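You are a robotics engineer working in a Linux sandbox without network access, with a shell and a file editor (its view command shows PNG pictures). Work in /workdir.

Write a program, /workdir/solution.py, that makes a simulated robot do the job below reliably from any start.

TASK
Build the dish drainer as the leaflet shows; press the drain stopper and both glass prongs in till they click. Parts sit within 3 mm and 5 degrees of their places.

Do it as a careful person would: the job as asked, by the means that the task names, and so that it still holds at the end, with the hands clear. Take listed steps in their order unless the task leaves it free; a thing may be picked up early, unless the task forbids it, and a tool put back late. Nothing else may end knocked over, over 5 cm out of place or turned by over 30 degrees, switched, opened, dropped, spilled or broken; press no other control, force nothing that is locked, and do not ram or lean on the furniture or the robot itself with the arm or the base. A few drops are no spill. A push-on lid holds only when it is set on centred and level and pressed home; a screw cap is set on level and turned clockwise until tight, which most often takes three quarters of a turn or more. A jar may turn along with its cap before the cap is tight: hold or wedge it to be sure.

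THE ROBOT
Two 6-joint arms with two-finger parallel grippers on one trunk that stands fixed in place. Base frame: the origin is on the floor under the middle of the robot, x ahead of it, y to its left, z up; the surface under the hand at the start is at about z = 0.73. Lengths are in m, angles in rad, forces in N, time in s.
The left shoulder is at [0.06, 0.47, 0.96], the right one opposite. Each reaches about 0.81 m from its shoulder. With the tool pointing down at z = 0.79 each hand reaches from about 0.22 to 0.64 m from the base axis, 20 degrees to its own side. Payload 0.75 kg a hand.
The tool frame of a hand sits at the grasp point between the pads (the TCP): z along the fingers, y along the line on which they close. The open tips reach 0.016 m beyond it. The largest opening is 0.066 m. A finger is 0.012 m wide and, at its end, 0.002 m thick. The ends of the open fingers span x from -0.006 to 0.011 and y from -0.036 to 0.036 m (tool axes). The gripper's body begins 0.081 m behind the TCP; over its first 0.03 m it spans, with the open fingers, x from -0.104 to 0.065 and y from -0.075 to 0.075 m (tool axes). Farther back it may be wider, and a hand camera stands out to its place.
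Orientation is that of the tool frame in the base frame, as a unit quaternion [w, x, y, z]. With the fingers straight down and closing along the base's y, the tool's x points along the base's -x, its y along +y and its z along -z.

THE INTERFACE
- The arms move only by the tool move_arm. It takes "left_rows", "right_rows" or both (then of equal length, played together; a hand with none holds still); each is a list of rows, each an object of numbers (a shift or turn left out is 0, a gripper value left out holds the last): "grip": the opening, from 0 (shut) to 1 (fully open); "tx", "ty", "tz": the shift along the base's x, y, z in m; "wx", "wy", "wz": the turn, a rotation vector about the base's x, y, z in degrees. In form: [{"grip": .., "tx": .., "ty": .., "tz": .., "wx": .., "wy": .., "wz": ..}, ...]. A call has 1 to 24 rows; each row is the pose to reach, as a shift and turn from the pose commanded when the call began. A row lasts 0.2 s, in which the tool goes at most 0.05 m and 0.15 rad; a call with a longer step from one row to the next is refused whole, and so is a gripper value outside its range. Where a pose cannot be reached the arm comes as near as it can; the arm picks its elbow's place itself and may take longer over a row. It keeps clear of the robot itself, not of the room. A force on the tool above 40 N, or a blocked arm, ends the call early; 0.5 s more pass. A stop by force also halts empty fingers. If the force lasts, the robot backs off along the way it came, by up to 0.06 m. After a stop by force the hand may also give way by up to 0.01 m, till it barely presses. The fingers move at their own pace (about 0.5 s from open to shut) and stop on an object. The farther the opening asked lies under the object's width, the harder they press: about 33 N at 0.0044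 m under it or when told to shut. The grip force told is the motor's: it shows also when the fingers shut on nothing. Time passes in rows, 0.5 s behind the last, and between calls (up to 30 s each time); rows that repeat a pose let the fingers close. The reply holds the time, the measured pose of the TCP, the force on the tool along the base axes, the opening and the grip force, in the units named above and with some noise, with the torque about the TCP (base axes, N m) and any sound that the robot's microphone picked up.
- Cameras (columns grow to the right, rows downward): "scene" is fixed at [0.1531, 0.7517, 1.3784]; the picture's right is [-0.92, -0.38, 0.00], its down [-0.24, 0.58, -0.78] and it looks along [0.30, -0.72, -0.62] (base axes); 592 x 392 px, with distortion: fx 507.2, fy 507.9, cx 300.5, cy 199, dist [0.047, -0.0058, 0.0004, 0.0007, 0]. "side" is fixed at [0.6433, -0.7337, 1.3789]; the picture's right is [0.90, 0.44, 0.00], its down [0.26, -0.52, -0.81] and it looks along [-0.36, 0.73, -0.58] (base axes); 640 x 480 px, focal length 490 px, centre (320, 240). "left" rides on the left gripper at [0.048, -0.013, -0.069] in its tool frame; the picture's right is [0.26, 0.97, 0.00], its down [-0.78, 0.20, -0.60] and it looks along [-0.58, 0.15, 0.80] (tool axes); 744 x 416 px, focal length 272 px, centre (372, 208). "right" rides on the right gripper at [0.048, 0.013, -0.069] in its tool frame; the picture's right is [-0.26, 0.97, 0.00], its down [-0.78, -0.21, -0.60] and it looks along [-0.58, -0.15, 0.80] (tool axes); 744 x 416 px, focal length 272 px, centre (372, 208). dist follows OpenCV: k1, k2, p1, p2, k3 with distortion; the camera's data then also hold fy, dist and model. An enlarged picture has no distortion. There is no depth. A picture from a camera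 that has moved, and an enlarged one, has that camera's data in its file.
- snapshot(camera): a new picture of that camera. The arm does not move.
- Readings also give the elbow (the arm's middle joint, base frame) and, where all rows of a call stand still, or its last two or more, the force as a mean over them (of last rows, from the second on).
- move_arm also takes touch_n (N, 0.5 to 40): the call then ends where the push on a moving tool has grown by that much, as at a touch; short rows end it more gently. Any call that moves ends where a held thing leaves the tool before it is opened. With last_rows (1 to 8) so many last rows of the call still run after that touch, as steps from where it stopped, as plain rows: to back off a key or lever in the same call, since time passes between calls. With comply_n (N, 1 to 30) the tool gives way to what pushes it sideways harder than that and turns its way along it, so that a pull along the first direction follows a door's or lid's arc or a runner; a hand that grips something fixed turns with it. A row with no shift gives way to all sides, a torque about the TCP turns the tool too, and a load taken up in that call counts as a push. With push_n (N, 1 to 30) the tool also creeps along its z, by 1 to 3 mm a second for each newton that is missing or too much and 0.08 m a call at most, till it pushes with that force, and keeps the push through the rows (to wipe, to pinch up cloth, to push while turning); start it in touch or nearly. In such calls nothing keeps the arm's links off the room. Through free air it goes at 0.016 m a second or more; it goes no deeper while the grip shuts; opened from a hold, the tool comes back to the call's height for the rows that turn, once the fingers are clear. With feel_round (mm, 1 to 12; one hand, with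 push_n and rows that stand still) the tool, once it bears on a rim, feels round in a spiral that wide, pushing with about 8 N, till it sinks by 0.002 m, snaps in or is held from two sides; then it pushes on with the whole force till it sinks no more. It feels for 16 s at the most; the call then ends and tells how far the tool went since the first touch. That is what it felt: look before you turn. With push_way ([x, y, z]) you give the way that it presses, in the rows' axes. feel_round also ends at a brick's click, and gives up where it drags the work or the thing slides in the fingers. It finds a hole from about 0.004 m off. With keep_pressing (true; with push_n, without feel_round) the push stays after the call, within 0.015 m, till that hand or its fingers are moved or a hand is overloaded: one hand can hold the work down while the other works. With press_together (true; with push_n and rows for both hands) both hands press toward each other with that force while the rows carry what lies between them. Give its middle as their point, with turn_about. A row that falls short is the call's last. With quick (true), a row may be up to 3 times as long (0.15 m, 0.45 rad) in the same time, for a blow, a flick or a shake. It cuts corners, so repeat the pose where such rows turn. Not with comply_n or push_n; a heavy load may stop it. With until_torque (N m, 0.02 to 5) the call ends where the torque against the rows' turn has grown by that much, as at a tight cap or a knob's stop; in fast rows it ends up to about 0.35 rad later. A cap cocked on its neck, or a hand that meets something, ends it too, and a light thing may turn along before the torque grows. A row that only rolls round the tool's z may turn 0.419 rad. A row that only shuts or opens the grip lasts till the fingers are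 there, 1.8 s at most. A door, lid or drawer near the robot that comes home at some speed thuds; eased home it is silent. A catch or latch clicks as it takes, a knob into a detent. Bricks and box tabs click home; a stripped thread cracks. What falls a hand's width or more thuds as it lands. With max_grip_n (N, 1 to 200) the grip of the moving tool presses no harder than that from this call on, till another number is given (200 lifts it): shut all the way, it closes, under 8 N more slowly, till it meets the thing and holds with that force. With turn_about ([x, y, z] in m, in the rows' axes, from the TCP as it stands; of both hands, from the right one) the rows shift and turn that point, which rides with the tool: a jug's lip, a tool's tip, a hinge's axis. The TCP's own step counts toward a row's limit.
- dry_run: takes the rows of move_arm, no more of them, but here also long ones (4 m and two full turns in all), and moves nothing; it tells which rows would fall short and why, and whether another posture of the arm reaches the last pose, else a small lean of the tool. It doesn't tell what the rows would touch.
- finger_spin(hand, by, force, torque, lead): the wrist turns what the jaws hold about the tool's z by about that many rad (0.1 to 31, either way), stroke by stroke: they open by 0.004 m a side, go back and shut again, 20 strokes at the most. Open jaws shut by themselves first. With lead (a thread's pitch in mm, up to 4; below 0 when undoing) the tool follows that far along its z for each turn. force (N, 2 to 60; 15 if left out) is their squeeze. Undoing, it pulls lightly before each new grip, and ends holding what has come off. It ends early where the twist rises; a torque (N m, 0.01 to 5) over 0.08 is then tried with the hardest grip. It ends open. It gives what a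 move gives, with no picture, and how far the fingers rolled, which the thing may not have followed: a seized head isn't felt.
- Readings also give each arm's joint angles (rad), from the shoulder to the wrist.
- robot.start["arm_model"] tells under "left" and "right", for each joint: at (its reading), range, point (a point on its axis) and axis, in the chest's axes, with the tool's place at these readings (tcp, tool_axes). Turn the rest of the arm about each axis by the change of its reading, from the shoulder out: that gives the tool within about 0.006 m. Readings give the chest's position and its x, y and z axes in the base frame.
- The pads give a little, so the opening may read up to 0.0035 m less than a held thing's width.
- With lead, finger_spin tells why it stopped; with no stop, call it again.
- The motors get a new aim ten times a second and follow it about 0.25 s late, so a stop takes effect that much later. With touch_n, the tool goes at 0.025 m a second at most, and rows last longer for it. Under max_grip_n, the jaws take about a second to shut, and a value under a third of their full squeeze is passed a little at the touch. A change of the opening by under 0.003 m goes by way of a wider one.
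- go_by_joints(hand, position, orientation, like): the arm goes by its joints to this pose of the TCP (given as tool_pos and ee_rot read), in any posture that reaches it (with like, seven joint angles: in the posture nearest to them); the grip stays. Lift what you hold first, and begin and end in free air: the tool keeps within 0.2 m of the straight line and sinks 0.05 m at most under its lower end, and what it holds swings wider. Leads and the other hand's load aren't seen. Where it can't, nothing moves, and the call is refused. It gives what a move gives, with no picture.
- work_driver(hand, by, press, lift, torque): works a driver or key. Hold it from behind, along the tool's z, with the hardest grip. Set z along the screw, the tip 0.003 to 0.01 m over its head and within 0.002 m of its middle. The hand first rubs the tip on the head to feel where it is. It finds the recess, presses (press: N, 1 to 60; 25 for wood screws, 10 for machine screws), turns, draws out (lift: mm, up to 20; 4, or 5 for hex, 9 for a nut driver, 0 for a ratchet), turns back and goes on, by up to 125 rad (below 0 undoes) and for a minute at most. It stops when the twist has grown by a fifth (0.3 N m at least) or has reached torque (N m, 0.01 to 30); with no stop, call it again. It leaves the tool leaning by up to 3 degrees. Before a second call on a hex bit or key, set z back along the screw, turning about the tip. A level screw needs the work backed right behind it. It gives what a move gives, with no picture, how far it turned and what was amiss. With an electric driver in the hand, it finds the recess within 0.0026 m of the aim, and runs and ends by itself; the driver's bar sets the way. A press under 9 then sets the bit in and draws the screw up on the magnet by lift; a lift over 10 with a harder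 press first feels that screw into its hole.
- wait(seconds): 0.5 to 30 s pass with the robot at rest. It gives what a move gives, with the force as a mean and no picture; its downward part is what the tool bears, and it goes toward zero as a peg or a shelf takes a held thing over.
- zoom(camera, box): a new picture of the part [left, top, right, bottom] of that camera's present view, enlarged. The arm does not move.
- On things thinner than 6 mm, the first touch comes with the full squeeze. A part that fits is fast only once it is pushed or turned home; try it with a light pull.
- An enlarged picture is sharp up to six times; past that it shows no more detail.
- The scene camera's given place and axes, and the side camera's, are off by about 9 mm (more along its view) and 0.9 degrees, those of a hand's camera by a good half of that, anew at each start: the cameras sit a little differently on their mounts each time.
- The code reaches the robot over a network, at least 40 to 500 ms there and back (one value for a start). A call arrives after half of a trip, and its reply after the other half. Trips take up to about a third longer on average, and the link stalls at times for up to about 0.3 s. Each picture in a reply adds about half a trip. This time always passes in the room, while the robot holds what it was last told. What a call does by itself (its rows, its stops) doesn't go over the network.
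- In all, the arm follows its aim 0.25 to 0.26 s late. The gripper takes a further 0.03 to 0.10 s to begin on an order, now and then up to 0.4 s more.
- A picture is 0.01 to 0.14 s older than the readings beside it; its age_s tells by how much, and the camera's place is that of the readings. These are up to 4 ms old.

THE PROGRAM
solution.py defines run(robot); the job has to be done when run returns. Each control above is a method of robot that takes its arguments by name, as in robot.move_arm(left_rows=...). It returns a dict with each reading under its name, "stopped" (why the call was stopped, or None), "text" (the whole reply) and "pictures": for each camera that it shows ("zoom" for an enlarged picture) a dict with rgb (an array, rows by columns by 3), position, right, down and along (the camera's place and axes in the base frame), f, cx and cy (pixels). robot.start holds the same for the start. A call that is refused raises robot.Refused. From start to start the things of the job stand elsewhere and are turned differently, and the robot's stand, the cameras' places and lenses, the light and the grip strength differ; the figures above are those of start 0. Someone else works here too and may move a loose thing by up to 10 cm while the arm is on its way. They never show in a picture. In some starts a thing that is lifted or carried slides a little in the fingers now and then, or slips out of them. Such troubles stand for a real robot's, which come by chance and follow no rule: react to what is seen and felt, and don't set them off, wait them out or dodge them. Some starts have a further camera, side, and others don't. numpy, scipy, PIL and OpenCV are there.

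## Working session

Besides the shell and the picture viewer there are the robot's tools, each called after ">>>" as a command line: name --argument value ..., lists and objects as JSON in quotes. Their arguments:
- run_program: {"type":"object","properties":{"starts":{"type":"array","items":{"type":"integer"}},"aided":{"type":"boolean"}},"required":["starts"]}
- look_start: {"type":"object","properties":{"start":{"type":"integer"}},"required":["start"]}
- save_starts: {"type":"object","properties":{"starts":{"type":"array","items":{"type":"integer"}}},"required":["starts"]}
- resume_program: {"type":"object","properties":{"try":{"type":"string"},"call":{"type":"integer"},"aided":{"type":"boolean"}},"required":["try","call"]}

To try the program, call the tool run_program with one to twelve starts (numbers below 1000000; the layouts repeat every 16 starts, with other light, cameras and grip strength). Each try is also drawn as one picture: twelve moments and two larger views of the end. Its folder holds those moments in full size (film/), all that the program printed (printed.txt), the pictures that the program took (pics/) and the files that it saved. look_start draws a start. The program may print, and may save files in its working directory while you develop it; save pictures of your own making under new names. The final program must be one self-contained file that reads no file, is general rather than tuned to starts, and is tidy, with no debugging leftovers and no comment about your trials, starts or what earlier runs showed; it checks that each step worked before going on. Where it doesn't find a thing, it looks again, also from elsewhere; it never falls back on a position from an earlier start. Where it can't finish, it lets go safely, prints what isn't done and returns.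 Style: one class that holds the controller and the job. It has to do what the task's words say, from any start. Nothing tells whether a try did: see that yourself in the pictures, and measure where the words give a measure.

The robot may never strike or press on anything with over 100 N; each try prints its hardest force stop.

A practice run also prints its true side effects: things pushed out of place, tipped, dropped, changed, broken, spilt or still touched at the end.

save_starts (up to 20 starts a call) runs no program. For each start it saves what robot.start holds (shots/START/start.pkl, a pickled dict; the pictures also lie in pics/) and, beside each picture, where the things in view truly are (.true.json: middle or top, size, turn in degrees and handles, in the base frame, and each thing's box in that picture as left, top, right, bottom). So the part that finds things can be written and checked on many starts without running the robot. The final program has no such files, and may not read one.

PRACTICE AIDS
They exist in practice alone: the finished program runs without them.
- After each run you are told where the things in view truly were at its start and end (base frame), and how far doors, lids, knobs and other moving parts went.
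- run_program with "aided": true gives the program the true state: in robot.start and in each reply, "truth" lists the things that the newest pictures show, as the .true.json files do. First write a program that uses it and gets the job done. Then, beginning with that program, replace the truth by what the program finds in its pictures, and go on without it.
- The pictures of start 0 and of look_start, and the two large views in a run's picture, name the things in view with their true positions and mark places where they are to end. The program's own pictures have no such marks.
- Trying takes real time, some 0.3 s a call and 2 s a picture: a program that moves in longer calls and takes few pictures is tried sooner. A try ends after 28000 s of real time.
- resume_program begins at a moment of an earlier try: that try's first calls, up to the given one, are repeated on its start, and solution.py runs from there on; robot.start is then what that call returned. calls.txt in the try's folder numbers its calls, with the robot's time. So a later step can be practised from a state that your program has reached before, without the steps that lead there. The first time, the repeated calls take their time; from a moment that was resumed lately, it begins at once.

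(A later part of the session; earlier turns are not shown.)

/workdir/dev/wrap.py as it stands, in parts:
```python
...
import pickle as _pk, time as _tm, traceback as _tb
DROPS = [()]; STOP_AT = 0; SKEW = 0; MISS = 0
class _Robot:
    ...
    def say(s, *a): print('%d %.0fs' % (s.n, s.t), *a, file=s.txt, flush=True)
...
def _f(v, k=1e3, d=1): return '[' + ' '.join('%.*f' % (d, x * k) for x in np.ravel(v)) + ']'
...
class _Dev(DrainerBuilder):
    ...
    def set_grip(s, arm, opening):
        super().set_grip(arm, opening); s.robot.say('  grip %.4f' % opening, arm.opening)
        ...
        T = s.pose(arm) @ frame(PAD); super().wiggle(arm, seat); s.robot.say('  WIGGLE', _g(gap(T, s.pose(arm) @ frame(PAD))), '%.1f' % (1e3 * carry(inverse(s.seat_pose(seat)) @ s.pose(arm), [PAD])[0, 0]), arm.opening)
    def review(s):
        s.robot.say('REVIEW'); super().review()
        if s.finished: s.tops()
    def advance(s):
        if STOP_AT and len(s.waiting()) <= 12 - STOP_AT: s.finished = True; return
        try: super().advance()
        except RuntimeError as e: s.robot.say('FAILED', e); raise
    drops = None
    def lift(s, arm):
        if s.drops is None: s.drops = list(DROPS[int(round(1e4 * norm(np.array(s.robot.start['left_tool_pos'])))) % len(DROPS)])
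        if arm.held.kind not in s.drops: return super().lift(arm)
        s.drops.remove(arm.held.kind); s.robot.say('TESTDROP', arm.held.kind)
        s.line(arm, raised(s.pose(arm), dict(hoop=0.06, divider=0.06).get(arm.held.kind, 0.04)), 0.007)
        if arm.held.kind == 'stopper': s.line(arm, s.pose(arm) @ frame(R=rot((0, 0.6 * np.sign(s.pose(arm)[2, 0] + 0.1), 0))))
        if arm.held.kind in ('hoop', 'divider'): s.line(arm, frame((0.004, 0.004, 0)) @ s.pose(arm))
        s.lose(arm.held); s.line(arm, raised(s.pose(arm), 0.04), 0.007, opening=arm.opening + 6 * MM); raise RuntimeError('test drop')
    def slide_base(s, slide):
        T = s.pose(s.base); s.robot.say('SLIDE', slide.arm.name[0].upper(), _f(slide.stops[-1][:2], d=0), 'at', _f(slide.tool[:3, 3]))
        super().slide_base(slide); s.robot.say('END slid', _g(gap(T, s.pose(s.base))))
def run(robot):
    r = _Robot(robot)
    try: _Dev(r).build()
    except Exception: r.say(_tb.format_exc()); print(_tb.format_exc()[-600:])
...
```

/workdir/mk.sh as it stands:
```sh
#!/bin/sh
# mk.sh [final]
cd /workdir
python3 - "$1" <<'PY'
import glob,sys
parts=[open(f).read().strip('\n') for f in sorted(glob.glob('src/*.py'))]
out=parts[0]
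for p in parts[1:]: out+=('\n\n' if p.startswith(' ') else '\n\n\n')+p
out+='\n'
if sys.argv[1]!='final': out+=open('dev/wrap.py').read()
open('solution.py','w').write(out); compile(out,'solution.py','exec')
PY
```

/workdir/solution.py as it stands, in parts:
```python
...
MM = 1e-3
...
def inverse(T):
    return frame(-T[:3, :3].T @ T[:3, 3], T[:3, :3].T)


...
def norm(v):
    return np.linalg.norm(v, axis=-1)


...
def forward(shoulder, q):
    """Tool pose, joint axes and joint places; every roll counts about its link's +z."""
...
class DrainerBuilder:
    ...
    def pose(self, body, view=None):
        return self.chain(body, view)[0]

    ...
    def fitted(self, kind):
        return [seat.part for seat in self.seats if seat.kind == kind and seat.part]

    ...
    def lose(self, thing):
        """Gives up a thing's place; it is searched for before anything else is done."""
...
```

```bash
cd /workdir; python3 - <<'PY'
s=open('dev/wrap.py').read()
a=s.index("    drops = None\n"); b=s.index("    def slide_base(s, slide):")
new='''    drops = None
    def follow(s, arm, waypoints, pace=0.035, opening=None, push=None):
        if s.drops is None:
            seed = int(round(1e4 * norm(np.array(s.robot.start['left_tool_pos'])))) + int(s.robot.start['pictures']['left']['rgb'].sum() % 1000)
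            s.dice = np.random.default_rng(seed); kinds = DROPS[s.dice.integers(len(DROPS))]
            s.drops = {k: s.dice.integers(dict(hoop=5, rail=2, prong=2).get(k, 1)) for k in kinds}; s.robot.say('DROPS', s.drops)
        part = arm.held
        if part and part.kind in s.drops and len(s.fitted(part.kind)) >= s.drops[part.kind] and push is None and len(waypoints) > 16:
            P = np.array([forward(arm.shoulder, q)[0][:3, 3] for q in [arm.q, *waypoints]]); L = np.cumsum(norm(np.diff(P, axis=0)))
            k = int(np.searchsorted(L, s.dice.uniform(0.05, 1.0) * L[-1])); del s.drops[part.kind]
            super().follow(arm, waypoints[:k + 1], pace, opening, push)
            s.robot.say('TESTDROP', part.kind, _f(s.pose(part)[:3, 3], 1, 3), 'on base', _f((inverse(s.pose(s.base)) @ s.pose(part))[:3, 3], d=0))
            s.lose(part); s.set_grip(arm, arm.opening + 8 * MM); s.set_grip(arm, 0); raise RuntimeError('test drop')
        super().follow(arm, waypoints, pace, opening, push)
'''
s=s[:a]+new+s[b:]
s=s.replace("DROPS = [()];","DROPS = [('hoop','prong'),('hoop','divider'),('stopper','divider'),('rail','prong'),('hoop','cup'),('rail','hoop')];")
open('dev/wrap.py','w').write(s)
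PY
./mk.sh; cp solution.py tmp/sol_036.py
```

```text
(no output)
```

>>> run_program --starts '[12,13,14,0,1,2,3,4,5,6,7,9]' --aided true

```text
start 12: the program ran to its end; ended at 993 s after 534 calls; force stops 0; side effects: none; picture: runs/036_start12/film.png
truly, at the start (base frame, m): drainer base middle [0.474, -0.095, 0.742], turned -92.0 degrees; drainer rail middle [0.303, 0.167, 0.741], turned -103.0 degrees; drainer rail middle [0.325, -0.089, 0.741], turned -86.0 degrees; plate hoop middle [0.495, 0.3, 0.789], turned -112.0 degrees; plate hoop middle [0.481, 0.265, 0.789], turned -112.0 degrees; plate hoop middle [0.466, 0.23, 0.789], turned -112.0 degrees; plate hoop middle [0.452, 0.194, 0.789], turned -112.0 degrees; plate hoop middle [0.437, 0.159, 0.789], turned -112.0 degrees; cutlery cup middle [0.431, -0.313, 0.775], turned -94.0 degrees; cup divider middle [0.448, -0.404, 0.792], turned -55.0 degrees; glass prong middle [0.565, -0.309, 0.793], turned 90.0 degrees; glass prong middle [0.564, -0.361, 0.793], turned 90.0 degrees; drain stopper middle [0.371, -0.372, 0.743], turned 85.0 degrees; hoop holder middle [0.466, 0.23, 0.752], turned -112.0 degrees; divider rack middle [0.448, -0.404, 0.75], turned -55.0 degrees; prong holder middle [0.564, -0.335, 0.74], turned -90.0 degrees
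truly, at the end (base frame, m): drainer base middle [0.378, -0.067, 0.742], turned -93.0 degrees; drainer rail middle [0.325, -0.017, 0.749], turned 87.0 degrees; drainer rail middle [0.435, -0.022, 0.749], turned -93.0 degrees; plate hoop middle [0.53, 0.266, 0.763], turned -57.0 degrees; plate hoop middle [0.379, -0.02, 0.789], turned 87.0 degrees; plate hoop middle [0.381, 0.012, 0.789], turned -92.0 degrees; plate hoop middle [0.383, 0.044, 0.789], turned -92.0 degrees; plate hoop middle [0.379, -0.052, 0.789], turned -92.0 degrees; cutlery cup middle [0.431, -0.313, 0.775], turned -94.0 degrees; cup divider middle [0.448, -0.404, 0.792], turned -55.0 degrees; glass prong middle [0.565, -0.309, 0.793], turned 90.0 degrees; glass prong middle [0.564, -0.361, 0.793], turned 90.0 degrees; drain stopper middle [0.299, -0.172, 0.754], turned 80.0 degrees; divider rack middle [0.448, -0.404, 0.75], turned -55.0 degrees; hoop holder middle [0.465, 0.231, 0.752], turned -112.0 degrees; prong holder middle [0.564, -0.335, 0.74], turned -90.0 degrees
Setback: test drop
Setback: test drop
Setback: the hoop cannot be got at
Setback: the hoop cannot be got at
Setback: the hoop cannot be got at
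Setback: the hoop cannot be got at
Setback: the hoop cannot be got at
Setback: the hoop cannot be got at
Setback: the hoop cannot be got at
Setback: the hoop cannot be got at
Setback: the hoop cannot be got at
Setback: the hoop cannot be got at
Setback: the hoop cannot be got at
Not fitted: hoop, cup, divider, prong, prong

start 13: the program ran to its end; ended at 1085 s after 677 calls; force stops 0; side effects: none; picture: runs/036_start13/film.png
truly, at the start (base frame, m): drainer base middle [0.543, -0.07, 0.742], turned -90.0 degrees; drainer rail middle [0.369, -0.004, 0.741], turned -115.0 degrees; drainer rail middle [0.366, -0.306, 0.741], turned 91.0 degrees; plate hoop middle [0.567, 0.336, 0.789], turned -98.0 degrees; plate hoop middle [0.561, 0.299, 0.789], turned -98.0 degrees; plate hoop middle [0.556, 0.261, 0.789], turned -98.0 degrees; plate hoop middle [0.551, 0.223, 0.789], turned -98.0 degrees; plate hoop middle [0.546, 0.186, 0.789], turned -98.0 degrees; cutlery cup middle [0.595, -0.423, 0.775], turned -75.0 degrees; cup divider middle [0.481, -0.313, 0.792], turned -63.0 degrees; glass prong middle [0.597, -0.284, 0.793], turned 88.0 degrees; glass prong middle [0.595, -0.336, 0.793], turned 88.0 degrees; drain stopper middle [0.423, -0.495, 0.743], turned -177.0 degrees; divider rack middle [0.481, -0.313, 0.75], turned -63.0 degrees; prong holder middle [0.596, -0.31, 0.74], turned -92.0 degrees; hoop holder middle [0.556, 0.261, 0.752], turned -98.0 degrees
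truly, at the end (base frame, m): drainer base middle [0.436, -0.029, 0.742], turned -88.0 degrees; drainer rail middle [0.489, 0.021, 0.749], turned -88.0 degrees; drainer rail middle [0.379, 0.016, 0.749], turned -88.0 degrees; plate hoop middle [0.437, -0.046, 0.789], turned 93.0 degrees; plate hoop middle [0.435, -0.014, 0.789], turned -88.0 degrees; plate hoop middle [0.432, 0.082, 0.789], turned -88.0 degrees; plate hoop middle [0.434, 0.05, 0.789], turned -88.0 degrees; plate hoop middle [0.435, 0.018, 0.789], turned -88.0 degrees; cutlery cup middle [0.484, -0.139, 0.783], turned -87.0 degrees; cup divider middle [0.484, -0.139, 0.794], turned 93.0 degrees; glass prong middle [0.405, -0.114, 0.797], turned 91.0 degrees; glass prong middle [0.407, -0.164, 0.797], turned 92.0 degrees; drain stopper middle [0.366, -0.14, 0.754], turned -149.0 degrees; divider rack middle [0.482, -0.313, 0.75], turned -63.0 degrees; hoop holder middle [0.559, 0.262, 0.752], turned -98.0 degrees; prong holder middle [0.596, -0.311, 0.74], turned -92.0 degrees
Setback: test drop
Setback: test drop
Setback: the hoop is not where it was

start 14: the program ran to its end; ended at 1248 s after 703 calls; force stops 0; side effects: none; picture: runs/036_start14/film.png
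truly, at the start (base frame, m): drainer base middle [0.427, -0.129, 0.742], turned 90.0 degrees; drainer rail middle [0.248, 0.086, 0.741], turned -82.0 degrees; drainer rail middle [0.269, -0.189, 0.741], turned -97.0 degrees; plate hoop middle [0.418, 0.282, 0.789], turned -60.0 degrees; plate hoop middle [0.437, 0.249, 0.789], turned -60.0 degrees; plate hoop middle [0.455, 0.216, 0.789], turned -60.0 degrees; plate hoop middle [0.474, 0.183, 0.789], turned -60.0 degrees; plate hoop middle [0.493, 0.15, 0.789], turned -60.0 degrees; cutlery cup middle [0.542, -0.487, 0.775], turned 139.0 degrees; cup divider middle [0.261, -0.358, 0.792], turned -121.0 degrees; glass prong middle [0.527, -0.337, 0.793], turned 90.0 degrees; glass prong middle [0.527, -0.389, 0.793], turned 90.0 degrees; drain stopper middle [0.404, -0.453, 0.743], turned 169.0 degrees; hoop holder middle [0.455, 0.216, 0.752], turned -60.0 degrees; divider rack middle [0.261, -0.358, 0.75], turned -121.0 degrees; prong holder middle [0.527, -0.363, 0.74], turned -90.0 degrees
truly, at the end (base frame, m): drainer base middle [0.324, -0.083, 0.742], turned 92.0 degrees; drainer rail middle [0.381, -0.128, 0.749], turned -88.0 degrees; drainer rail middle [0.271, -0.133, 0.749], turned -88.0 degrees; plate hoop middle [0.323, -0.066, 0.789], turned 93.0 degrees; plate hoop middle [0.326, -0.13, 0.789], turned 93.0 degrees; plate hoop middle [0.324, -0.098, 0.789], turned -87.0 degrees; plate hoop middle [0.329, -0.194, 0.789], turned -87.0 degrees; plate hoop middle [0.327, -0.162, 0.789], turned 93.0 degrees; cutlery cup middle [0.274, 0.026, 0.783], turned 92.0 degrees; cup divider middle [0.274, 0.026, 0.794], turned -88.0 degrees; glass prong middle [0.352, 0.052, 0.797], turned 122.0 degrees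; glass prong middle [0.354, 0.002, 0.797], turned 152.0 degrees; drain stopper middle [0.393, 0.029, 0.754], turned 149.0 degrees; divider rack middle [0.262, -0.359, 0.75], turned -122.0 degrees; prong holder middle [0.526, -0.363, 0.74], turned -92.0 degrees; short mould wall middle [0.402, 0.635, 0.767], turned -90.0 degrees
Setback: test drop
Setback: test drop

start 0: the program ran to its end; ended at 1302 s after 799 calls; force stops 0; side effects: none; picture: runs/036_start0/film.png
truly, at the start (base frame, m): drainer base middle [0.494, -0.008, 0.742], turned -89.0 degrees; drainer rail middle [0.273, 0.077, 0.741], turned -92.0 degrees; drainer rail middle [0.328, -0.156, 0.741], turned -76.0 degrees; plate hoop middle [0.434, 0.403, 0.789], turned -82.0 degrees; plate hoop middle [0.439, 0.365, 0.789], turned -82.0 degrees; plate hoop middle [0.444, 0.327, 0.789], turned -82.0 degrees; plate hoop middle [0.449, 0.29, 0.789], turned -82.0 degrees; plate hoop middle [0.454, 0.252, 0.789], turned -82.0 degrees; cutlery cup middle [0.439, -0.251, 0.775], turned -87.0 degrees; cup divider middle [0.412, -0.374, 0.792], turned -81.0 degrees; glass prong middle [0.618, -0.279, 0.793], turned 99.0 degrees; glass prong middle [0.626, -0.331, 0.793], turned 99.0 degrees; drain stopper middle [0.308, -0.292, 0.743], turned -37.0 degrees; hoop holder middle [0.444, 0.327, 0.752], turned -82.0 degrees; divider rack middle [0.412, -0.374, 0.75], turned -81.0 degrees; prong holder middle [0.622, -0.305, 0.74], turned -81.0 degrees
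truly, at the end (base frame, m): drainer base middle [0.484, 0.138, 0.742], turned -98.0 degrees; drainer rail middle [0.452, 0.191, 0.749], turned -87.0 degrees; drainer rail middle [0.561, 0.176, 0.749], turned -87.0 degrees; plate hoop middle [0.504, 0.25, 0.789], turned -98.0 degrees; plate hoop middle [0.457, 0.266, 0.761], turned 41.0 degrees; plate hoop middle [0.516, 0.332, 0.751], turned -98.0 degrees; plate hoop middle [0.435, 0.41, 0.766], turned -178.0 degrees; plate hoop middle [0.524, 0.219, 0.754], turned 169.0 degrees; cutlery cup middle [0.439, -0.251, 0.775], turned -87.0 degrees; cup divider middle [0.412, -0.374, 0.792], turned -81.0 degrees; glass prong middle [0.618, -0.279, 0.793], turned 99.0 degrees; glass prong middle [0.626, -0.331, 0.793], turned 99.0 degrees; drain stopper middle [0.395, 0.04, 0.754], turned -39.0 degrees; divider rack middle [0.412, -0.374, 0.75], turned -81.0 degrees; hoop holder middle [0.463, 0.412, 0.752], turned -100.0 degrees; prong holder middle [0.622, -0.305, 0.74], turned -81.0 degrees
Setback: the base is not where it was
Setback: test drop
Setback: the hoop is not seen in the hand
Setback: the base is not where it was
Setback: the base is not in sight
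Setback: the base is not in sight
Setback: the base is not in sight
Setback: the base is not in sight
Setback: the base is not in sight
Setback: the base is not in sight
Setback: the base is not in sight
Setback: the base is not in sight
Setback: the base is not in sight
Setback: the base is not in sight
Setback: the base is not in sight
Setback: the base is not in sight
Setback: the base is not in sight
Setback: the base is not in sight
Setback: the base is not in sight
Not fitted: hoop, cup, divider, prong, prong

start 1: the program ran to its end; ended at 885 s after 666 calls; force stops 0; side effects: none; picture: runs/036_start1/film.png
truly, at the start (base frame, m): drainer base middle [0.544, 0.037, 0.742], turned -87.0 degrees; drainer rail middle [0.353, 0.18, 0.741], turned -98.0 degrees; drainer rail middle [0.368, -0.046, 0.741], turned -107.0 degrees; plate hoop middle [0.604, 0.45, 0.789], turned -84.0 degrees; plate hoop middle [0.608, 0.412, 0.789], turned -84.0 degrees; plate hoop middle [0.612, 0.374, 0.789], turned -84.0 degrees; plate hoop middle [0.615, 0.337, 0.789], turned -84.0 degrees; plate hoop middle [0.619, 0.299, 0.789], turned -84.0 degrees; cutlery cup middle [0.502, -0.194, 0.775], turned 3.0 degrees; cup divider middle [0.418, -0.216, 0.792], turned -75.0 degrees; glass prong middle [0.619, -0.219, 0.793], turned 89.0 degrees; glass prong middle [0.618, -0.271, 0.793], turned 89.0 degrees; drain stopper middle [0.357, -0.304, 0.743], turned -127.0 degrees; divider rack middle [0.418, -0.216, 0.75], turned -75.0 degrees; hoop holder middle [0.612, 0.374, 0.752], turned -84.0 degrees
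truly, at the end (base frame, m): drainer base middle [0.448, 0.059, 0.742], turned -86.0 degrees; drainer rail middle [0.391, 0.103, 0.749], turned -86.0 degrees; drainer rail middle [0.5, 0.11, 0.749], turned -86.0 degrees; plate hoop middle [0.441, 0.17, 0.789], turned -86.0 degrees; plate hoop middle [0.443, 0.138, 0.789], turned -86.0 degrees; plate hoop middle [0.446, 0.106, 0.789], turned -86.0 degrees; plate hoop middle [0.448, 0.074, 0.789], turned -86.0 degrees; plate hoop middle [0.449, 0.042, 0.789], turned -86.0 degrees; cutlery cup middle [0.499, -0.049, 0.783], turned -86.0 degrees; cup divider middle [0.498, -0.049, 0.794], turned 94.0 degrees; glass prong middle [0.422, -0.076, 0.797], turned -155.0 degrees; glass prong middle [0.419, -0.026, 0.797], turned 122.0 degrees; drain stopper middle [0.381, -0.054, 0.754], turned -103.0 degrees; divider rack middle [0.416, -0.217, 0.75], turned -75.0 degrees; hoop holder middle [0.61, 0.375, 0.752], turned -84.0 degrees; prong holder middle [0.617, -0.245, 0.74], turned -92.0 degrees
Setback: test drop
Setback: the cup has shifted
Setback: test drop

start 2: the program ran to its end; ended at 1015 s after 650 calls; force stops 0; side effects: none; picture: runs/036_start2/film.png
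truly, at the start (base frame, m): drainer base middle [0.539, -0.027, 0.742], turned -91.0 degrees; drainer rail middle [0.377, 0.106, 0.741], turned -102.0 degrees; drainer rail middle [0.399, -0.14, 0.741], turned -88.0 degrees; plate hoop middle [0.502, 0.349, 0.789], turned -63.0 degrees; plate hoop middle [0.519, 0.315, 0.789], turned -63.0 degrees; plate hoop middle [0.537, 0.281, 0.789], turned -63.0 degrees; plate hoop middle [0.554, 0.248, 0.789], turned -63.0 degrees; plate hoop middle [0.571, 0.214, 0.789], turned -63.0 degrees; cutlery cup middle [0.405, -0.325, 0.775], turned 10.0 degrees; cup divider middle [0.506, -0.375, 0.792], turned -97.0 degrees; glass prong middle [0.579, -0.29, 0.793], turned 112.0 degrees; glass prong middle [0.598, -0.339, 0.793], turned 112.0 degrees; drain stopper middle [0.448, -0.231, 0.743], turned -65.0 degrees; hoop holder middle [0.537, 0.281, 0.752], turned -63.0 degrees; divider rack middle [0.506, -0.375, 0.75], turned -97.0 degrees; prong holder middle [0.588, -0.315, 0.74], turned -68.0 degrees
truly, at the end (base frame, m): drainer base middle [0.432, -0.017, 0.742], turned -92.0 degrees; drainer rail middle [0.379, 0.032, 0.749], turned -92.0 degrees; drainer rail middle [0.489, 0.029, 0.749], turned -92.0 degrees; plate hoop middle [0.433, -0.001, 0.789], turned 88.0 degrees; plate hoop middle [0.436, 0.094, 0.789], turned -91.0 degrees; plate hoop middle [0.435, 0.062, 0.789], turned -91.0 degrees; plate hoop middle [0.434, 0.03, 0.789], turned -91.0 degrees; plate hoop middle [0.431, -0.033, 0.789], turned -91.0 degrees; cutlery cup middle [0.472, -0.13, 0.783], turned -92.0 degrees; cup divider middle [0.472, -0.13, 0.794], turned -92.0 degrees; glass prong middle [0.396, -0.1, 0.797], turned 171.0 degrees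; glass prong middle [0.395, -0.15, 0.797], turned -96.0 degrees; drain stopper middle [0.355, -0.123, 0.754], turned -62.0 degrees; divider rack middle [0.504, -0.375, 0.75], turned -97.0 degrees; hoop holder middle [0.537, 0.281, 0.752], turned -63.0 degrees; prong holder middle [0.585, -0.315, 0.74], turned -68.0 degrees
Setback: test drop
Setback: test drop

start 3: the program ran to its end; ended at 849 s after 503 calls; force stops 0; side effects: none; picture: runs/036_start3/film.png
truly, at the start (base frame, m): drainer base middle [0.546, 0.113, 0.742], turned -90.0 degrees; drainer rail middle [0.342, 0.202, 0.741], turned -79.0 degrees; drainer rail middle [0.384, -0.064, 0.741], turned -91.0 degrees; plate hoop middle [0.504, 0.502, 0.789], turned -80.0 degrees; plate hoop middle [0.511, 0.465, 0.789], turned -80.0 degrees; plate hoop middle [0.517, 0.427, 0.789], turned -80.0 degrees; plate hoop middle [0.524, 0.39, 0.789], turned -80.0 degrees; plate hoop middle [0.531, 0.352, 0.789], turned -80.0 degrees; cutlery cup middle [0.476, -0.144, 0.775], turned -93.0 degrees; cup divider middle [0.606, -0.297, 0.792], turned -65.0 degrees; glass prong middle [0.582, -0.097, 0.793], turned 86.0 degrees; glass prong middle [0.579, -0.149, 0.793], turned 86.0 degrees; drain stopper middle [0.356, 0.068, 0.743], turned -63.0 degrees; hoop holder middle [0.517, 0.427, 0.752], turned -80.0 degrees; prong holder middle [0.58, -0.123, 0.74], turned -94.0 degrees
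truly, at the end (base frame, m): drainer base middle [0.451, 0.107, 0.742], turned -89.0 degrees; drainer rail middle [0.395, 0.152, 0.749], turned -89.0 degrees; drainer rail middle [0.505, 0.155, 0.749], turned -89.0 degrees; plate hoop middle [0.449, 0.218, 0.789], turned -89.0 degrees; plate hoop middle [0.45, 0.186, 0.789], turned -89.0 degrees; plate hoop middle [0.45, 0.155, 0.789], turned -89.0 degrees; plate hoop middle [0.45, 0.121, 0.789], turned -88.0 degrees; plate hoop middle [0.531, 0.276, 0.744], turned 29.0 degrees; cutlery cup middle [0.476, -0.144, 0.775], turned -93.0 degrees; cup divider middle [0.606, -0.297, 0.792], turned -65.0 degrees; glass prong middle [0.582, -0.097, 0.793], turned 86.0 degrees; glass prong middle [0.579, -0.149, 0.793], turned 86.0 degrees; drain stopper middle [0.379, -0.003, 0.754], turned -29.0 degrees; hoop holder middle [0.513, 0.428, 0.752], turned -79.0 degrees; divider rack middle [0.606, -0.297, 0.75], turned -65.0 degrees
Setback: the hoop slipped out of the fingers
Setback: the hoop cannot be got at
Setback: the hoop cannot be got at
Setback: the hoop cannot be got at
Setback: the hoop cannot be got at
Setback: the hoop cannot be got at
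Setback: the hoop cannot be got at
Setback: the hoop cannot be got at
Setback: the hoop cannot be got at
Setback: the hoop cannot be got at
Setback: the hoop cannot be got at
Setback: the hoop cannot be got at
Not fitted: hoop, cup, divider, prong, prong

start 4: the program ran to its end; ended at 964 s after 684 calls; force stops 0; side effects: none; picture: runs/036_start4/film.png
truly, at the start (base frame, m): drainer base middle [0.536, 0.055, 0.742], turned -85.0 degrees; drainer rail middle [0.37, 0.336, 0.741], turned -70.0 degrees; drainer rail middle [0.359, -0.008, 0.741], turned -80.0 degrees; plate hoop middle [0.567, 0.433, 0.789], turned -86.0 degrees; plate hoop middle [0.57, 0.395, 0.789], turned -86.0 degrees; plate hoop middle [0.572, 0.357, 0.789], turned -86.0 degrees; plate hoop middle [0.574, 0.319, 0.789], turned -86.0 degrees; plate hoop middle [0.577, 0.281, 0.789], turned -86.0 degrees; cutlery cup middle [0.482, -0.206, 0.775], turned -108.0 degrees; cup divider middle [0.369, -0.18, 0.792], turned -80.0 degrees; glass prong middle [0.599, -0.208, 0.793], turned 87.0 degrees; glass prong middle [0.596, -0.26, 0.793], turned 87.0 degrees; drain stopper middle [0.705, -0.34, 0.743], turned -32.0 degrees; divider rack middle [0.369, -0.18, 0.75], turned -80.0 degrees; hoop holder middle [0.572, 0.357, 0.752], turned -86.0 degrees; prong holder middle [0.598, -0.234, 0.74], turned -93.0 degrees
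truly, at the end (base frame, m): drainer base middle [0.444, 0.062, 0.742], turned -82.0 degrees; drainer rail middle [0.492, 0.117, 0.749], turned 98.0 degrees; drainer rail middle [0.383, 0.101, 0.749], turned -82.0 degrees; plate hoop middle [0.429, 0.173, 0.789], turned -82.0 degrees; plate hoop middle [0.433, 0.141, 0.789], turned -82.0 degrees; plate hoop middle [0.438, 0.109, 0.789], turned -82.0 degrees; plate hoop middle [0.441, 0.077, 0.789], turned -82.0 degrees; plate hoop middle [0.446, 0.045, 0.789], turned -81.0 degrees; cutlery cup middle [0.502, -0.043, 0.783], turned -82.0 degrees; cup divider middle [0.502, -0.043, 0.794], turned 98.0 degrees; glass prong middle [0.421, -0.025, 0.797], turned 98.0 degrees; glass prong middle [0.428, -0.075, 0.797], turned 97.0 degrees; drain stopper middle [0.385, -0.056, 0.754], turned -119.0 degrees; hoop holder middle [0.57, 0.358, 0.752], turned -86.0 degrees; divider rack middle [0.372, -0.179, 0.75], turned -77.0 degrees; prong holder middle [0.598, -0.236, 0.74], turned -94.0 degrees
Setback: test drop
Setback: the rail is not where it was
Setback: test drop

start 5: the program ran to its end; ended at 900 s after 641 calls; force stops 0; side effects: none; picture: runs/036_start5/film.png
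truly, at the start (base frame, m): drainer base middle [0.458, -0.071, 0.742], turned -88.0 degrees; drainer rail middle [0.271, 0.098, 0.741], turned 116.0 degrees; drainer rail middle [0.271, -0.167, 0.741], turned -109.0 degrees; plate hoop middle [0.495, 0.345, 0.789], turned -71.0 degrees; plate hoop middle [0.507, 0.309, 0.789], turned -71.0 degrees; plate hoop middle [0.52, 0.273, 0.789], turned -71.0 degrees; plate hoop middle [0.532, 0.237, 0.789], turned -71.0 degrees; plate hoop middle [0.545, 0.201, 0.789], turned -71.0 degrees; cutlery cup middle [0.294, -0.419, 0.775], turned -78.0 degrees; cup divider middle [0.285, -0.318, 0.792], turned -96.0 degrees; glass prong middle [0.549, -0.337, 0.793], turned 62.0 degrees; glass prong middle [0.524, -0.383, 0.793], turned 62.0 degrees; drain stopper middle [0.412, -0.439, 0.743], turned -85.0 degrees; divider rack middle [0.285, -0.318, 0.75], turned -96.0 degrees; hoop holder middle [0.52, 0.273, 0.752], turned -71.0 degrees; prong holder middle [0.537, -0.36, 0.74], turned -118.0 degrees
truly, at the end (base frame, m): drainer base middle [0.388, 0.011, 0.742], turned -96.0 degrees; drainer rail middle [0.447, 0.052, 0.749], turned 84.0 degrees; drainer rail middle [0.338, 0.063, 0.749], turned -96.0 degrees; plate hoop middle [0.4, 0.121, 0.789], turned -96.0 degrees; plate hoop middle [0.396, 0.089, 0.789], turned -96.0 degrees; plate hoop middle [0.392, 0.058, 0.789], turned -96.0 degrees; plate hoop middle [0.389, 0.026, 0.789], turned -96.0 degrees; plate hoop middle [0.385, -0.006, 0.789], turned -96.0 degrees; cutlery cup middle [0.418, -0.106, 0.783], turned -96.0 degrees; cup divider middle [0.418, -0.105, 0.794], turned -96.0 degrees; glass prong middle [0.339, -0.119, 0.797], turned 99.0 degrees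; glass prong middle [0.345, -0.069, 0.797], turned 113.0 degrees; drain stopper middle [0.302, -0.089, 0.754], turned -37.0 degrees; divider rack middle [0.284, -0.318, 0.75], turned -96.0 degrees; prong holder middle [0.535, -0.361, 0.74], turned -118.0 degrees; hoop holder middle [0.519, 0.278, 0.752], turned -71.0 degrees
Setback: test drop
Setback: the hoop slipped out of the fingers
Setback: test drop

start 6: the program ran to its end; ended at 1073 s after 758 calls; force stops 1, the hardest at 40 N; side effects: none; picture: runs/036_start6/film.png
truly, at the start (base frame, m): drainer base middle [0.42, -0.047, 0.742], turned -89.0 degrees; drainer rail middle [0.269, 0.088, 0.741], turned 89.0 degrees; drainer rail middle [0.263, -0.155, 0.741], turned -84.0 degrees; plate hoop middle [0.481, 0.342, 0.789], turned -107.0 degrees; plate hoop middle [0.47, 0.306, 0.789], turned -107.0 degrees; plate hoop middle [0.459, 0.269, 0.789], turned -107.0 degrees; plate hoop middle [0.449, 0.233, 0.789], turned -107.0 degrees; plate hoop middle [0.438, 0.196, 0.789], turned -107.0 degrees; cutlery cup middle [0.307, -0.379, 0.775], turned 8.0 degrees; cup divider middle [0.435, -0.37, 0.792], turned -85.0 degrees; glass prong middle [0.522, -0.333, 0.793], turned 87.0 degrees; glass prong middle [0.519, -0.385, 0.793], turned 87.0 degrees; drain stopper middle [0.235, -0.287, 0.743], turned -136.0 degrees; hoop holder middle [0.459, 0.269, 0.752], turned -107.0 degrees; divider rack middle [0.435, -0.37, 0.75], turned -85.0 degrees; leaflet middle [0.678, -0.093, 0.863], turned -89.0 degrees
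truly, at the end (base frame, m): drainer base middle [0.324, -0.039, 0.742], turned -91.0 degrees; drainer rail middle [0.27, 0.008, 0.749], turned 89.0 degrees; drainer rail middle [0.38, 0.007, 0.749], turned 89.0 degrees; plate hoop middle [0.323, -0.056, 0.789], turned 89.0 degrees; plate hoop middle [0.325, 0.072, 0.789], turned -90.0 degrees; plate hoop middle [0.324, -0.024, 0.789], turned 89.0 degrees; plate hoop middle [0.325, 0.04, 0.789], turned -91.0 degrees; plate hoop middle [0.325, 0.008, 0.789], turned 89.0 degrees; cutlery cup middle [0.366, -0.152, 0.783], turned -91.0 degrees; cup divider middle [0.366, -0.151, 0.794], turned 89.0 degrees; glass prong middle [0.289, -0.122, 0.797], turned 119.0 degrees; glass prong middle [0.288, -0.172, 0.797], turned 149.0 degrees; drain stopper middle [0.249, -0.147, 0.754], turned -114.0 degrees; divider rack middle [0.435, -0.37, 0.75], turned -85.0 degrees; prong holder middle [0.52, -0.359, 0.74], turned -93.0 degrees; hoop holder middle [0.456, 0.271, 0.752], turned -107.0 degrees
Setback: test drop
Setback: the hoop is not where it was
Setback: test drop

start 7: the program ran to its end; ended at 948 s after 697 calls; force stops 0; side effects: none; picture: runs/036_start7/film.png
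truly, at the start (base frame, m): drainer base middle [0.471, -0.08, 0.742], turned -93.0 degrees; drainer rail middle [0.364, 0.214, 0.741], turned 108.0 degrees; drainer rail middle [0.287, 0.059, 0.741], turned -89.0 degrees; plate hoop middle [0.538, 0.351, 0.789], turned -98.0 degrees; plate hoop middle [0.533, 0.313, 0.789], turned -98.0 degrees; plate hoop middle [0.527, 0.276, 0.789], turned -98.0 degrees; plate hoop middle [0.522, 0.238, 0.789], turned -98.0 degrees; plate hoop middle [0.516, 0.2, 0.789], turned -98.0 degrees; cutlery cup middle [0.299, -0.235, 0.775], turned -175.0 degrees; cup divider middle [0.48, -0.449, 0.792], turned -65.0 degrees; glass prong middle [0.566, -0.293, 0.793], turned 95.0 degrees; glass prong middle [0.571, -0.345, 0.793], turned 95.0 degrees; drain stopper middle [0.321, -0.124, 0.743], turned -153.0 degrees; hoop holder middle [0.527, 0.276, 0.752], turned -98.0 degrees; prong holder middle [0.568, -0.319, 0.74], turned -85.0 degrees
truly, at the end (base frame, m): drainer base middle [0.362, 0.001, 0.742], turned -86.0 degrees; drainer rail middle [0.304, 0.043, 0.749], turned -86.0 degrees; drainer rail middle [0.413, 0.052, 0.749], turned -86.0 degrees; plate hoop middle [0.359, 0.048, 0.789], turned -86.0 degrees; plate hoop middle [0.353, 0.11, 0.789], turned -85.0 degrees; plate hoop middle [0.357, 0.08, 0.789], turned -86.0 degrees; plate hoop middle [0.361, 0.016, 0.789], turned -86.0 degrees; plate hoop middle [0.364, -0.016, 0.789], turned -86.0 degrees; cutlery cup middle [0.413, -0.108, 0.783], turned 94.0 degrees; cup divider middle [0.413, -0.108, 0.794], turned 94.0 degrees; glass prong middle [0.338, -0.135, 0.797], turned 155.0 degrees; glass prong middle [0.334, -0.085, 0.797], turned 154.0 degrees;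 drain stopper middle [0.296, -0.113, 0.754], turned -152.0 degrees; divider rack middle [0.479, -0.449, 0.75], turned -66.0 degrees; hoop holder middle [0.522, 0.279, 0.752], turned -97.0 degrees; prong holder middle [0.567, -0.319, 0.74], turned -85.0 degrees
Setback: test drop
Setback: the base is not where it was
Setback: the cup is not where it was
Setback: test drop

start 9: the program ran to its end; ended at 1530 s after 961 calls; force stops 0; side effects: none; picture: runs/036_start9/film.png
truly, at the start (base frame, m): drainer base middle [0.488, -0.054, 0.742], turned -88.0 degrees; drainer rail middle [0.302, 0.19, 0.741], turned 75.0 degrees; drainer rail middle [0.313, -0.098, 0.741], turned 112.0 degrees; plate hoop middle [0.439, 0.314, 0.789], turned -93.0 degrees; plate hoop middle [0.437, 0.276, 0.789], turned -93.0 degrees; plate hoop middle [0.435, 0.238, 0.789], turned -93.0 degrees; plate hoop middle [0.433, 0.2, 0.789], turned -93.0 degrees; plate hoop middle [0.431, 0.162, 0.789], turned -93.0 degrees; cutlery cup middle [0.45, -0.299, 0.775], turned -168.0 degrees; cup divider middle [0.519, -0.448, 0.792], turned -73.0 degrees; glass prong middle [0.548, -0.263, 0.793], turned 90.0 degrees; glass prong middle [0.548, -0.315, 0.793], turned 90.0 degrees; drain stopper middle [0.383, -0.346, 0.743], turned -88.0 degrees; hoop holder middle [0.435, 0.238, 0.752], turned -93.0 degrees; prong holder middle [0.548, -0.289, 0.74], turned -90.0 degrees; divider rack middle [0.519, -0.448, 0.75], turned -73.0 degrees
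truly, at the end (base frame, m): drainer base middle [0.39, -0.043, 0.742], turned -92.0 degrees; drainer rail middle [0.446, 0.003, 0.749], turned -92.0 degrees; drainer rail middle [0.336, 0.005, 0.749], turned 88.0 degrees; plate hoop middle [0.392, 0.071, 0.789], turned -91.0 degrees; plate hoop middle [0.389, -0.061, 0.789], turned 89.0 degrees; plate hoop middle [0.392, 0.039, 0.789], turned -91.0 degrees; plate hoop middle [0.39, 0.001, 0.789], turned -91.0 degrees; plate hoop middle [0.39, -0.028, 0.789], turned -91.0 degrees; cutlery cup middle [0.444, -0.185, 0.795], turned 109.0 degrees; cup divider middle [0.519, -0.448, 0.792], turned -73.0 degrees; glass prong middle [0.548, -0.263, 0.793], turned 90.0 degrees; glass prong middle [0.548, -0.315, 0.793], turned 90.0 degrees; drain stopper middle [0.313, -0.15, 0.754], turned -96.0 degrees; divider rack middle [0.519, -0.448, 0.75], turned -73.0 degrees; hoop holder middle [0.436, 0.237, 0.752], turned -93.0 degrees; prong holder middle [0.548, -0.289, 0.74], turned -90.0 degrees
Setback: the rail is not seen in the hand
Setback: test drop
Setback: test drop
Setback: the cup is not where it was
Setback: the cup is not in sight
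Setback: the cup is not in sight
Setback: the cup is not in sight
Setback: the cup is not in sight
Setback: the cup is not in sight
Setback: the cup is not in sight
Setback: the cup is not in sight
Setback: the cup is not in sight
Setback: the cup is not in sight
Setback: the cup is not where it was
Setback: the cup is not where it was
Setback: the cup is not in sight
Setback: the cup is not in sight
Setback: the cup is not in sight
Setback: the cup is not in sight
Setback: the cup is not in sight
Setback: the cup is not in sight
Setback: the cup is not in sight
Not fitted: cup, divider, prong, prong
```

```bash
cd /workdir; for s in 12 0 3 9; do echo "== $s"; grep "DROP\|FAILED\|STUCK\|UNSEEN\|!! [^N]\|reach\|False\|FINISHED" runs/036_start$s/log.txt | cut -c1-170 | head -16; done
```

```text
== 12
0 0s DROPS {'rail': np.int64(1), 'hoop': np.int64(4)}
93 155s STUCK [1.2 -1.5 16.4][-0.1 0.1 0.2]
137 221s TESTDROP rail [0.429 -0.058 0.866] on base [-35 -46 135]
139 223s FAILED test drop
391 627s TESTDROP hoop [0.445 0.195 0.898] on base [-266 55 168]
393 629s FAILED test drop
405 653s FAILED the hoop cannot be got at
417 683s FAILED the hoop cannot be got at
430 716s FAILED the hoop cannot be got at
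443 750s FAILED the hoop cannot be got at
455 781s FAILED the hoop cannot be got at
468 814s FAILED the hoop cannot be got at
481 848s FAILED the hoop cannot be got at
493 876s FAILED the hoop cannot be got at
506 910s FAILED the hoop cannot be got at
519 943s FAILED the hoop cannot be got at
== 0
0 0s DROPS {'hoop': np.int64(4), 'cup': np.int64(0)}
45 75s   confirm base False [0.0 0.0 0.0][0.0 0.0 0.0] bao:0.13/340 bah:0.18/175 bah:0.16/166 bao:0.13/340
45 75s FAILED the base is not where it was
357 518s TESTDROP hoop [0.465 0.089 0.920] on base [-51 -16 191]
359 520s FAILED test drop
391 605s FAILED the hoop is not seen in the hand
400 631s   confirm hoop holder False [0.0 0.0 0.0][0.0 0.0 0.0] hoh:0.15/348 hoh:0.15/347
427 702s   confirm base False [0.0 0.0 0.0][0.0 0.0 0.0] bah:0.02/285 rah:0.08/165 rah:0.11/16 sth:0.00/220 sth:0.00/220 rah:0.11/16 rah:0.08/165 bah:0.02/285
430 707s FAILED the base is not where it was
437 722s find base False baf:0.73/290 baf:0.74/248 bah:0.71/215 hof:0.05/174 hof:0.18/152 hoh:0.12/194 hof:0.41/140 hof:0.06/183 hoh:0.31/139 hof:0.07/183 hoh:0.25/109 ho
449 739s find base False bah:0.67/239 bah:0.67/222 baf:0.67/200 baf:0.65/194 hof:0.09/33 hof:0.08/145 hof:0.46/77 hof:0.10/146 hof:0.08/134 hof:0.11/148 hof:0.62/152 hof:
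461 758s find base False hof:0.27/130 hof:0.15/137 hof:0.29/133 hof:0.12/87 hof:0.17/148 hof:0.21/64 hof:0.09/123 raf:0.67/48 raf:0.25/236 raf:0.12/201 raf:0.21/126 baf:0
461 758s FAILED the base is not in sight
473 776s find base False bah:0.68/246 bah:0.67/220 baf:0.67/203 baf:0.65/198 hof:0.11/48 hof:0.09/142 hof:0.33/83 hof:0.42/141 hof:0.11/132 hof:0.09/146 hof:0.61/147 hof:
485 794s find base False hof:0.13/136 hof:0.11/132 hof:0.05/136 hof:0.17/127 hof:0.04/145 hof:0.03/123 raf:0.12/104 raf:0.23/237 raf:0.08/221 raf:0.09/190 rah:0.21/71 baf
485 794s FAILED the base is not in sight
== 3
0 0s DROPS {'hoop': np.int64(4), 'divider': np.int64(0)}
231 342s STUCK [2.8 -2.7 21.2][-0.5 -0.5 -0.1]
372 520s   !! stopped in row 11 (left hand): the held thing left the tool; the commanded pose is now the measured one None []
372 520s FAILED the hoop slipped out of the fingers
384 542s FAILED the hoop cannot be got at
395 569s FAILED the hoop cannot be got at
406 599s FAILED the hoop cannot be got at
419 632s FAILED the hoop cannot be got at
430 659s FAILED the hoop cannot be got at
441 688s FAILED the hoop cannot be got at
452 716s FAILED the hoop cannot be got at
465 749s FAILED the hoop cannot be got at
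478 782s FAILED the hoop cannot be got at
489 806s FAILED the hoop cannot be got at
501 835s FAILED the hoop cannot be got at
503 849s FINISHED real 1302 cpu 160
== 9
0 0s DROPS {'hoop': np.int64(3), 'cup': np.int64(0)}
148 250s STUCK [0.2 -1.6 15.2][-0.3 0.3 -0.0]
163 266s FAILED the rail is not seen in the hand
354 557s TESTDROP hoop [0.421 0.193 0.913] on base [-246 24 183]
356 560s FAILED test drop
509 826s TESTDROP cup [0.446 -0.186 0.881] on base [144 57 149]
511 828s FAILED test drop
519 843s   confirm cup False [0.0 0.0 0.0][0.0 0.0 0.0] cuh:0.16/258 cuh:0.16/258
522 848s FAILED the cup is not where it was
528 861s find cup False cuh:0.28/143 cuh:0.19/135 cuf:0.31/114 cuh:0.24/147 cuh:0.39/144 cuf:0.21/114 cuh:0.52/137 cuf:0.20/130 cuh:0.31/125 cuh:0.25/169 cuh:0.22/125 cuf
541 884s find cup False cuh:0.35/174 cuh:0.42/164 cuh:0.39/130 cuh:0.28/198 cuh:0.51/161 cuf:0.21/82 cuh:0.16/38
553 902s find cup False cuh:0.38/173 cuh:0.44/124 cuh:0.37/162 cuh:0.38/77 cuh:0.35/132 cuh:0.39/80 cuh:0.13/68 cuh:0.42/70
553 902s FAILED the cup is not in sight
565 919s find cup False cuh:0.38/167 cuh:0.42/163 cuh:0.34/130 cuh:0.26/197 cuh:0.54/162 cuf:0.30/60 cuh:0.53/29 cuh:0.15/42
577 938s find cup False cuh:0.36/180 cuh:0.36/131 cuh:0.35/132 cuh:0.42/74 cuh:0.43/166 cuh:0.35/73 cuf:0.19/75
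577 938s FAILED the cup is not in sight
```

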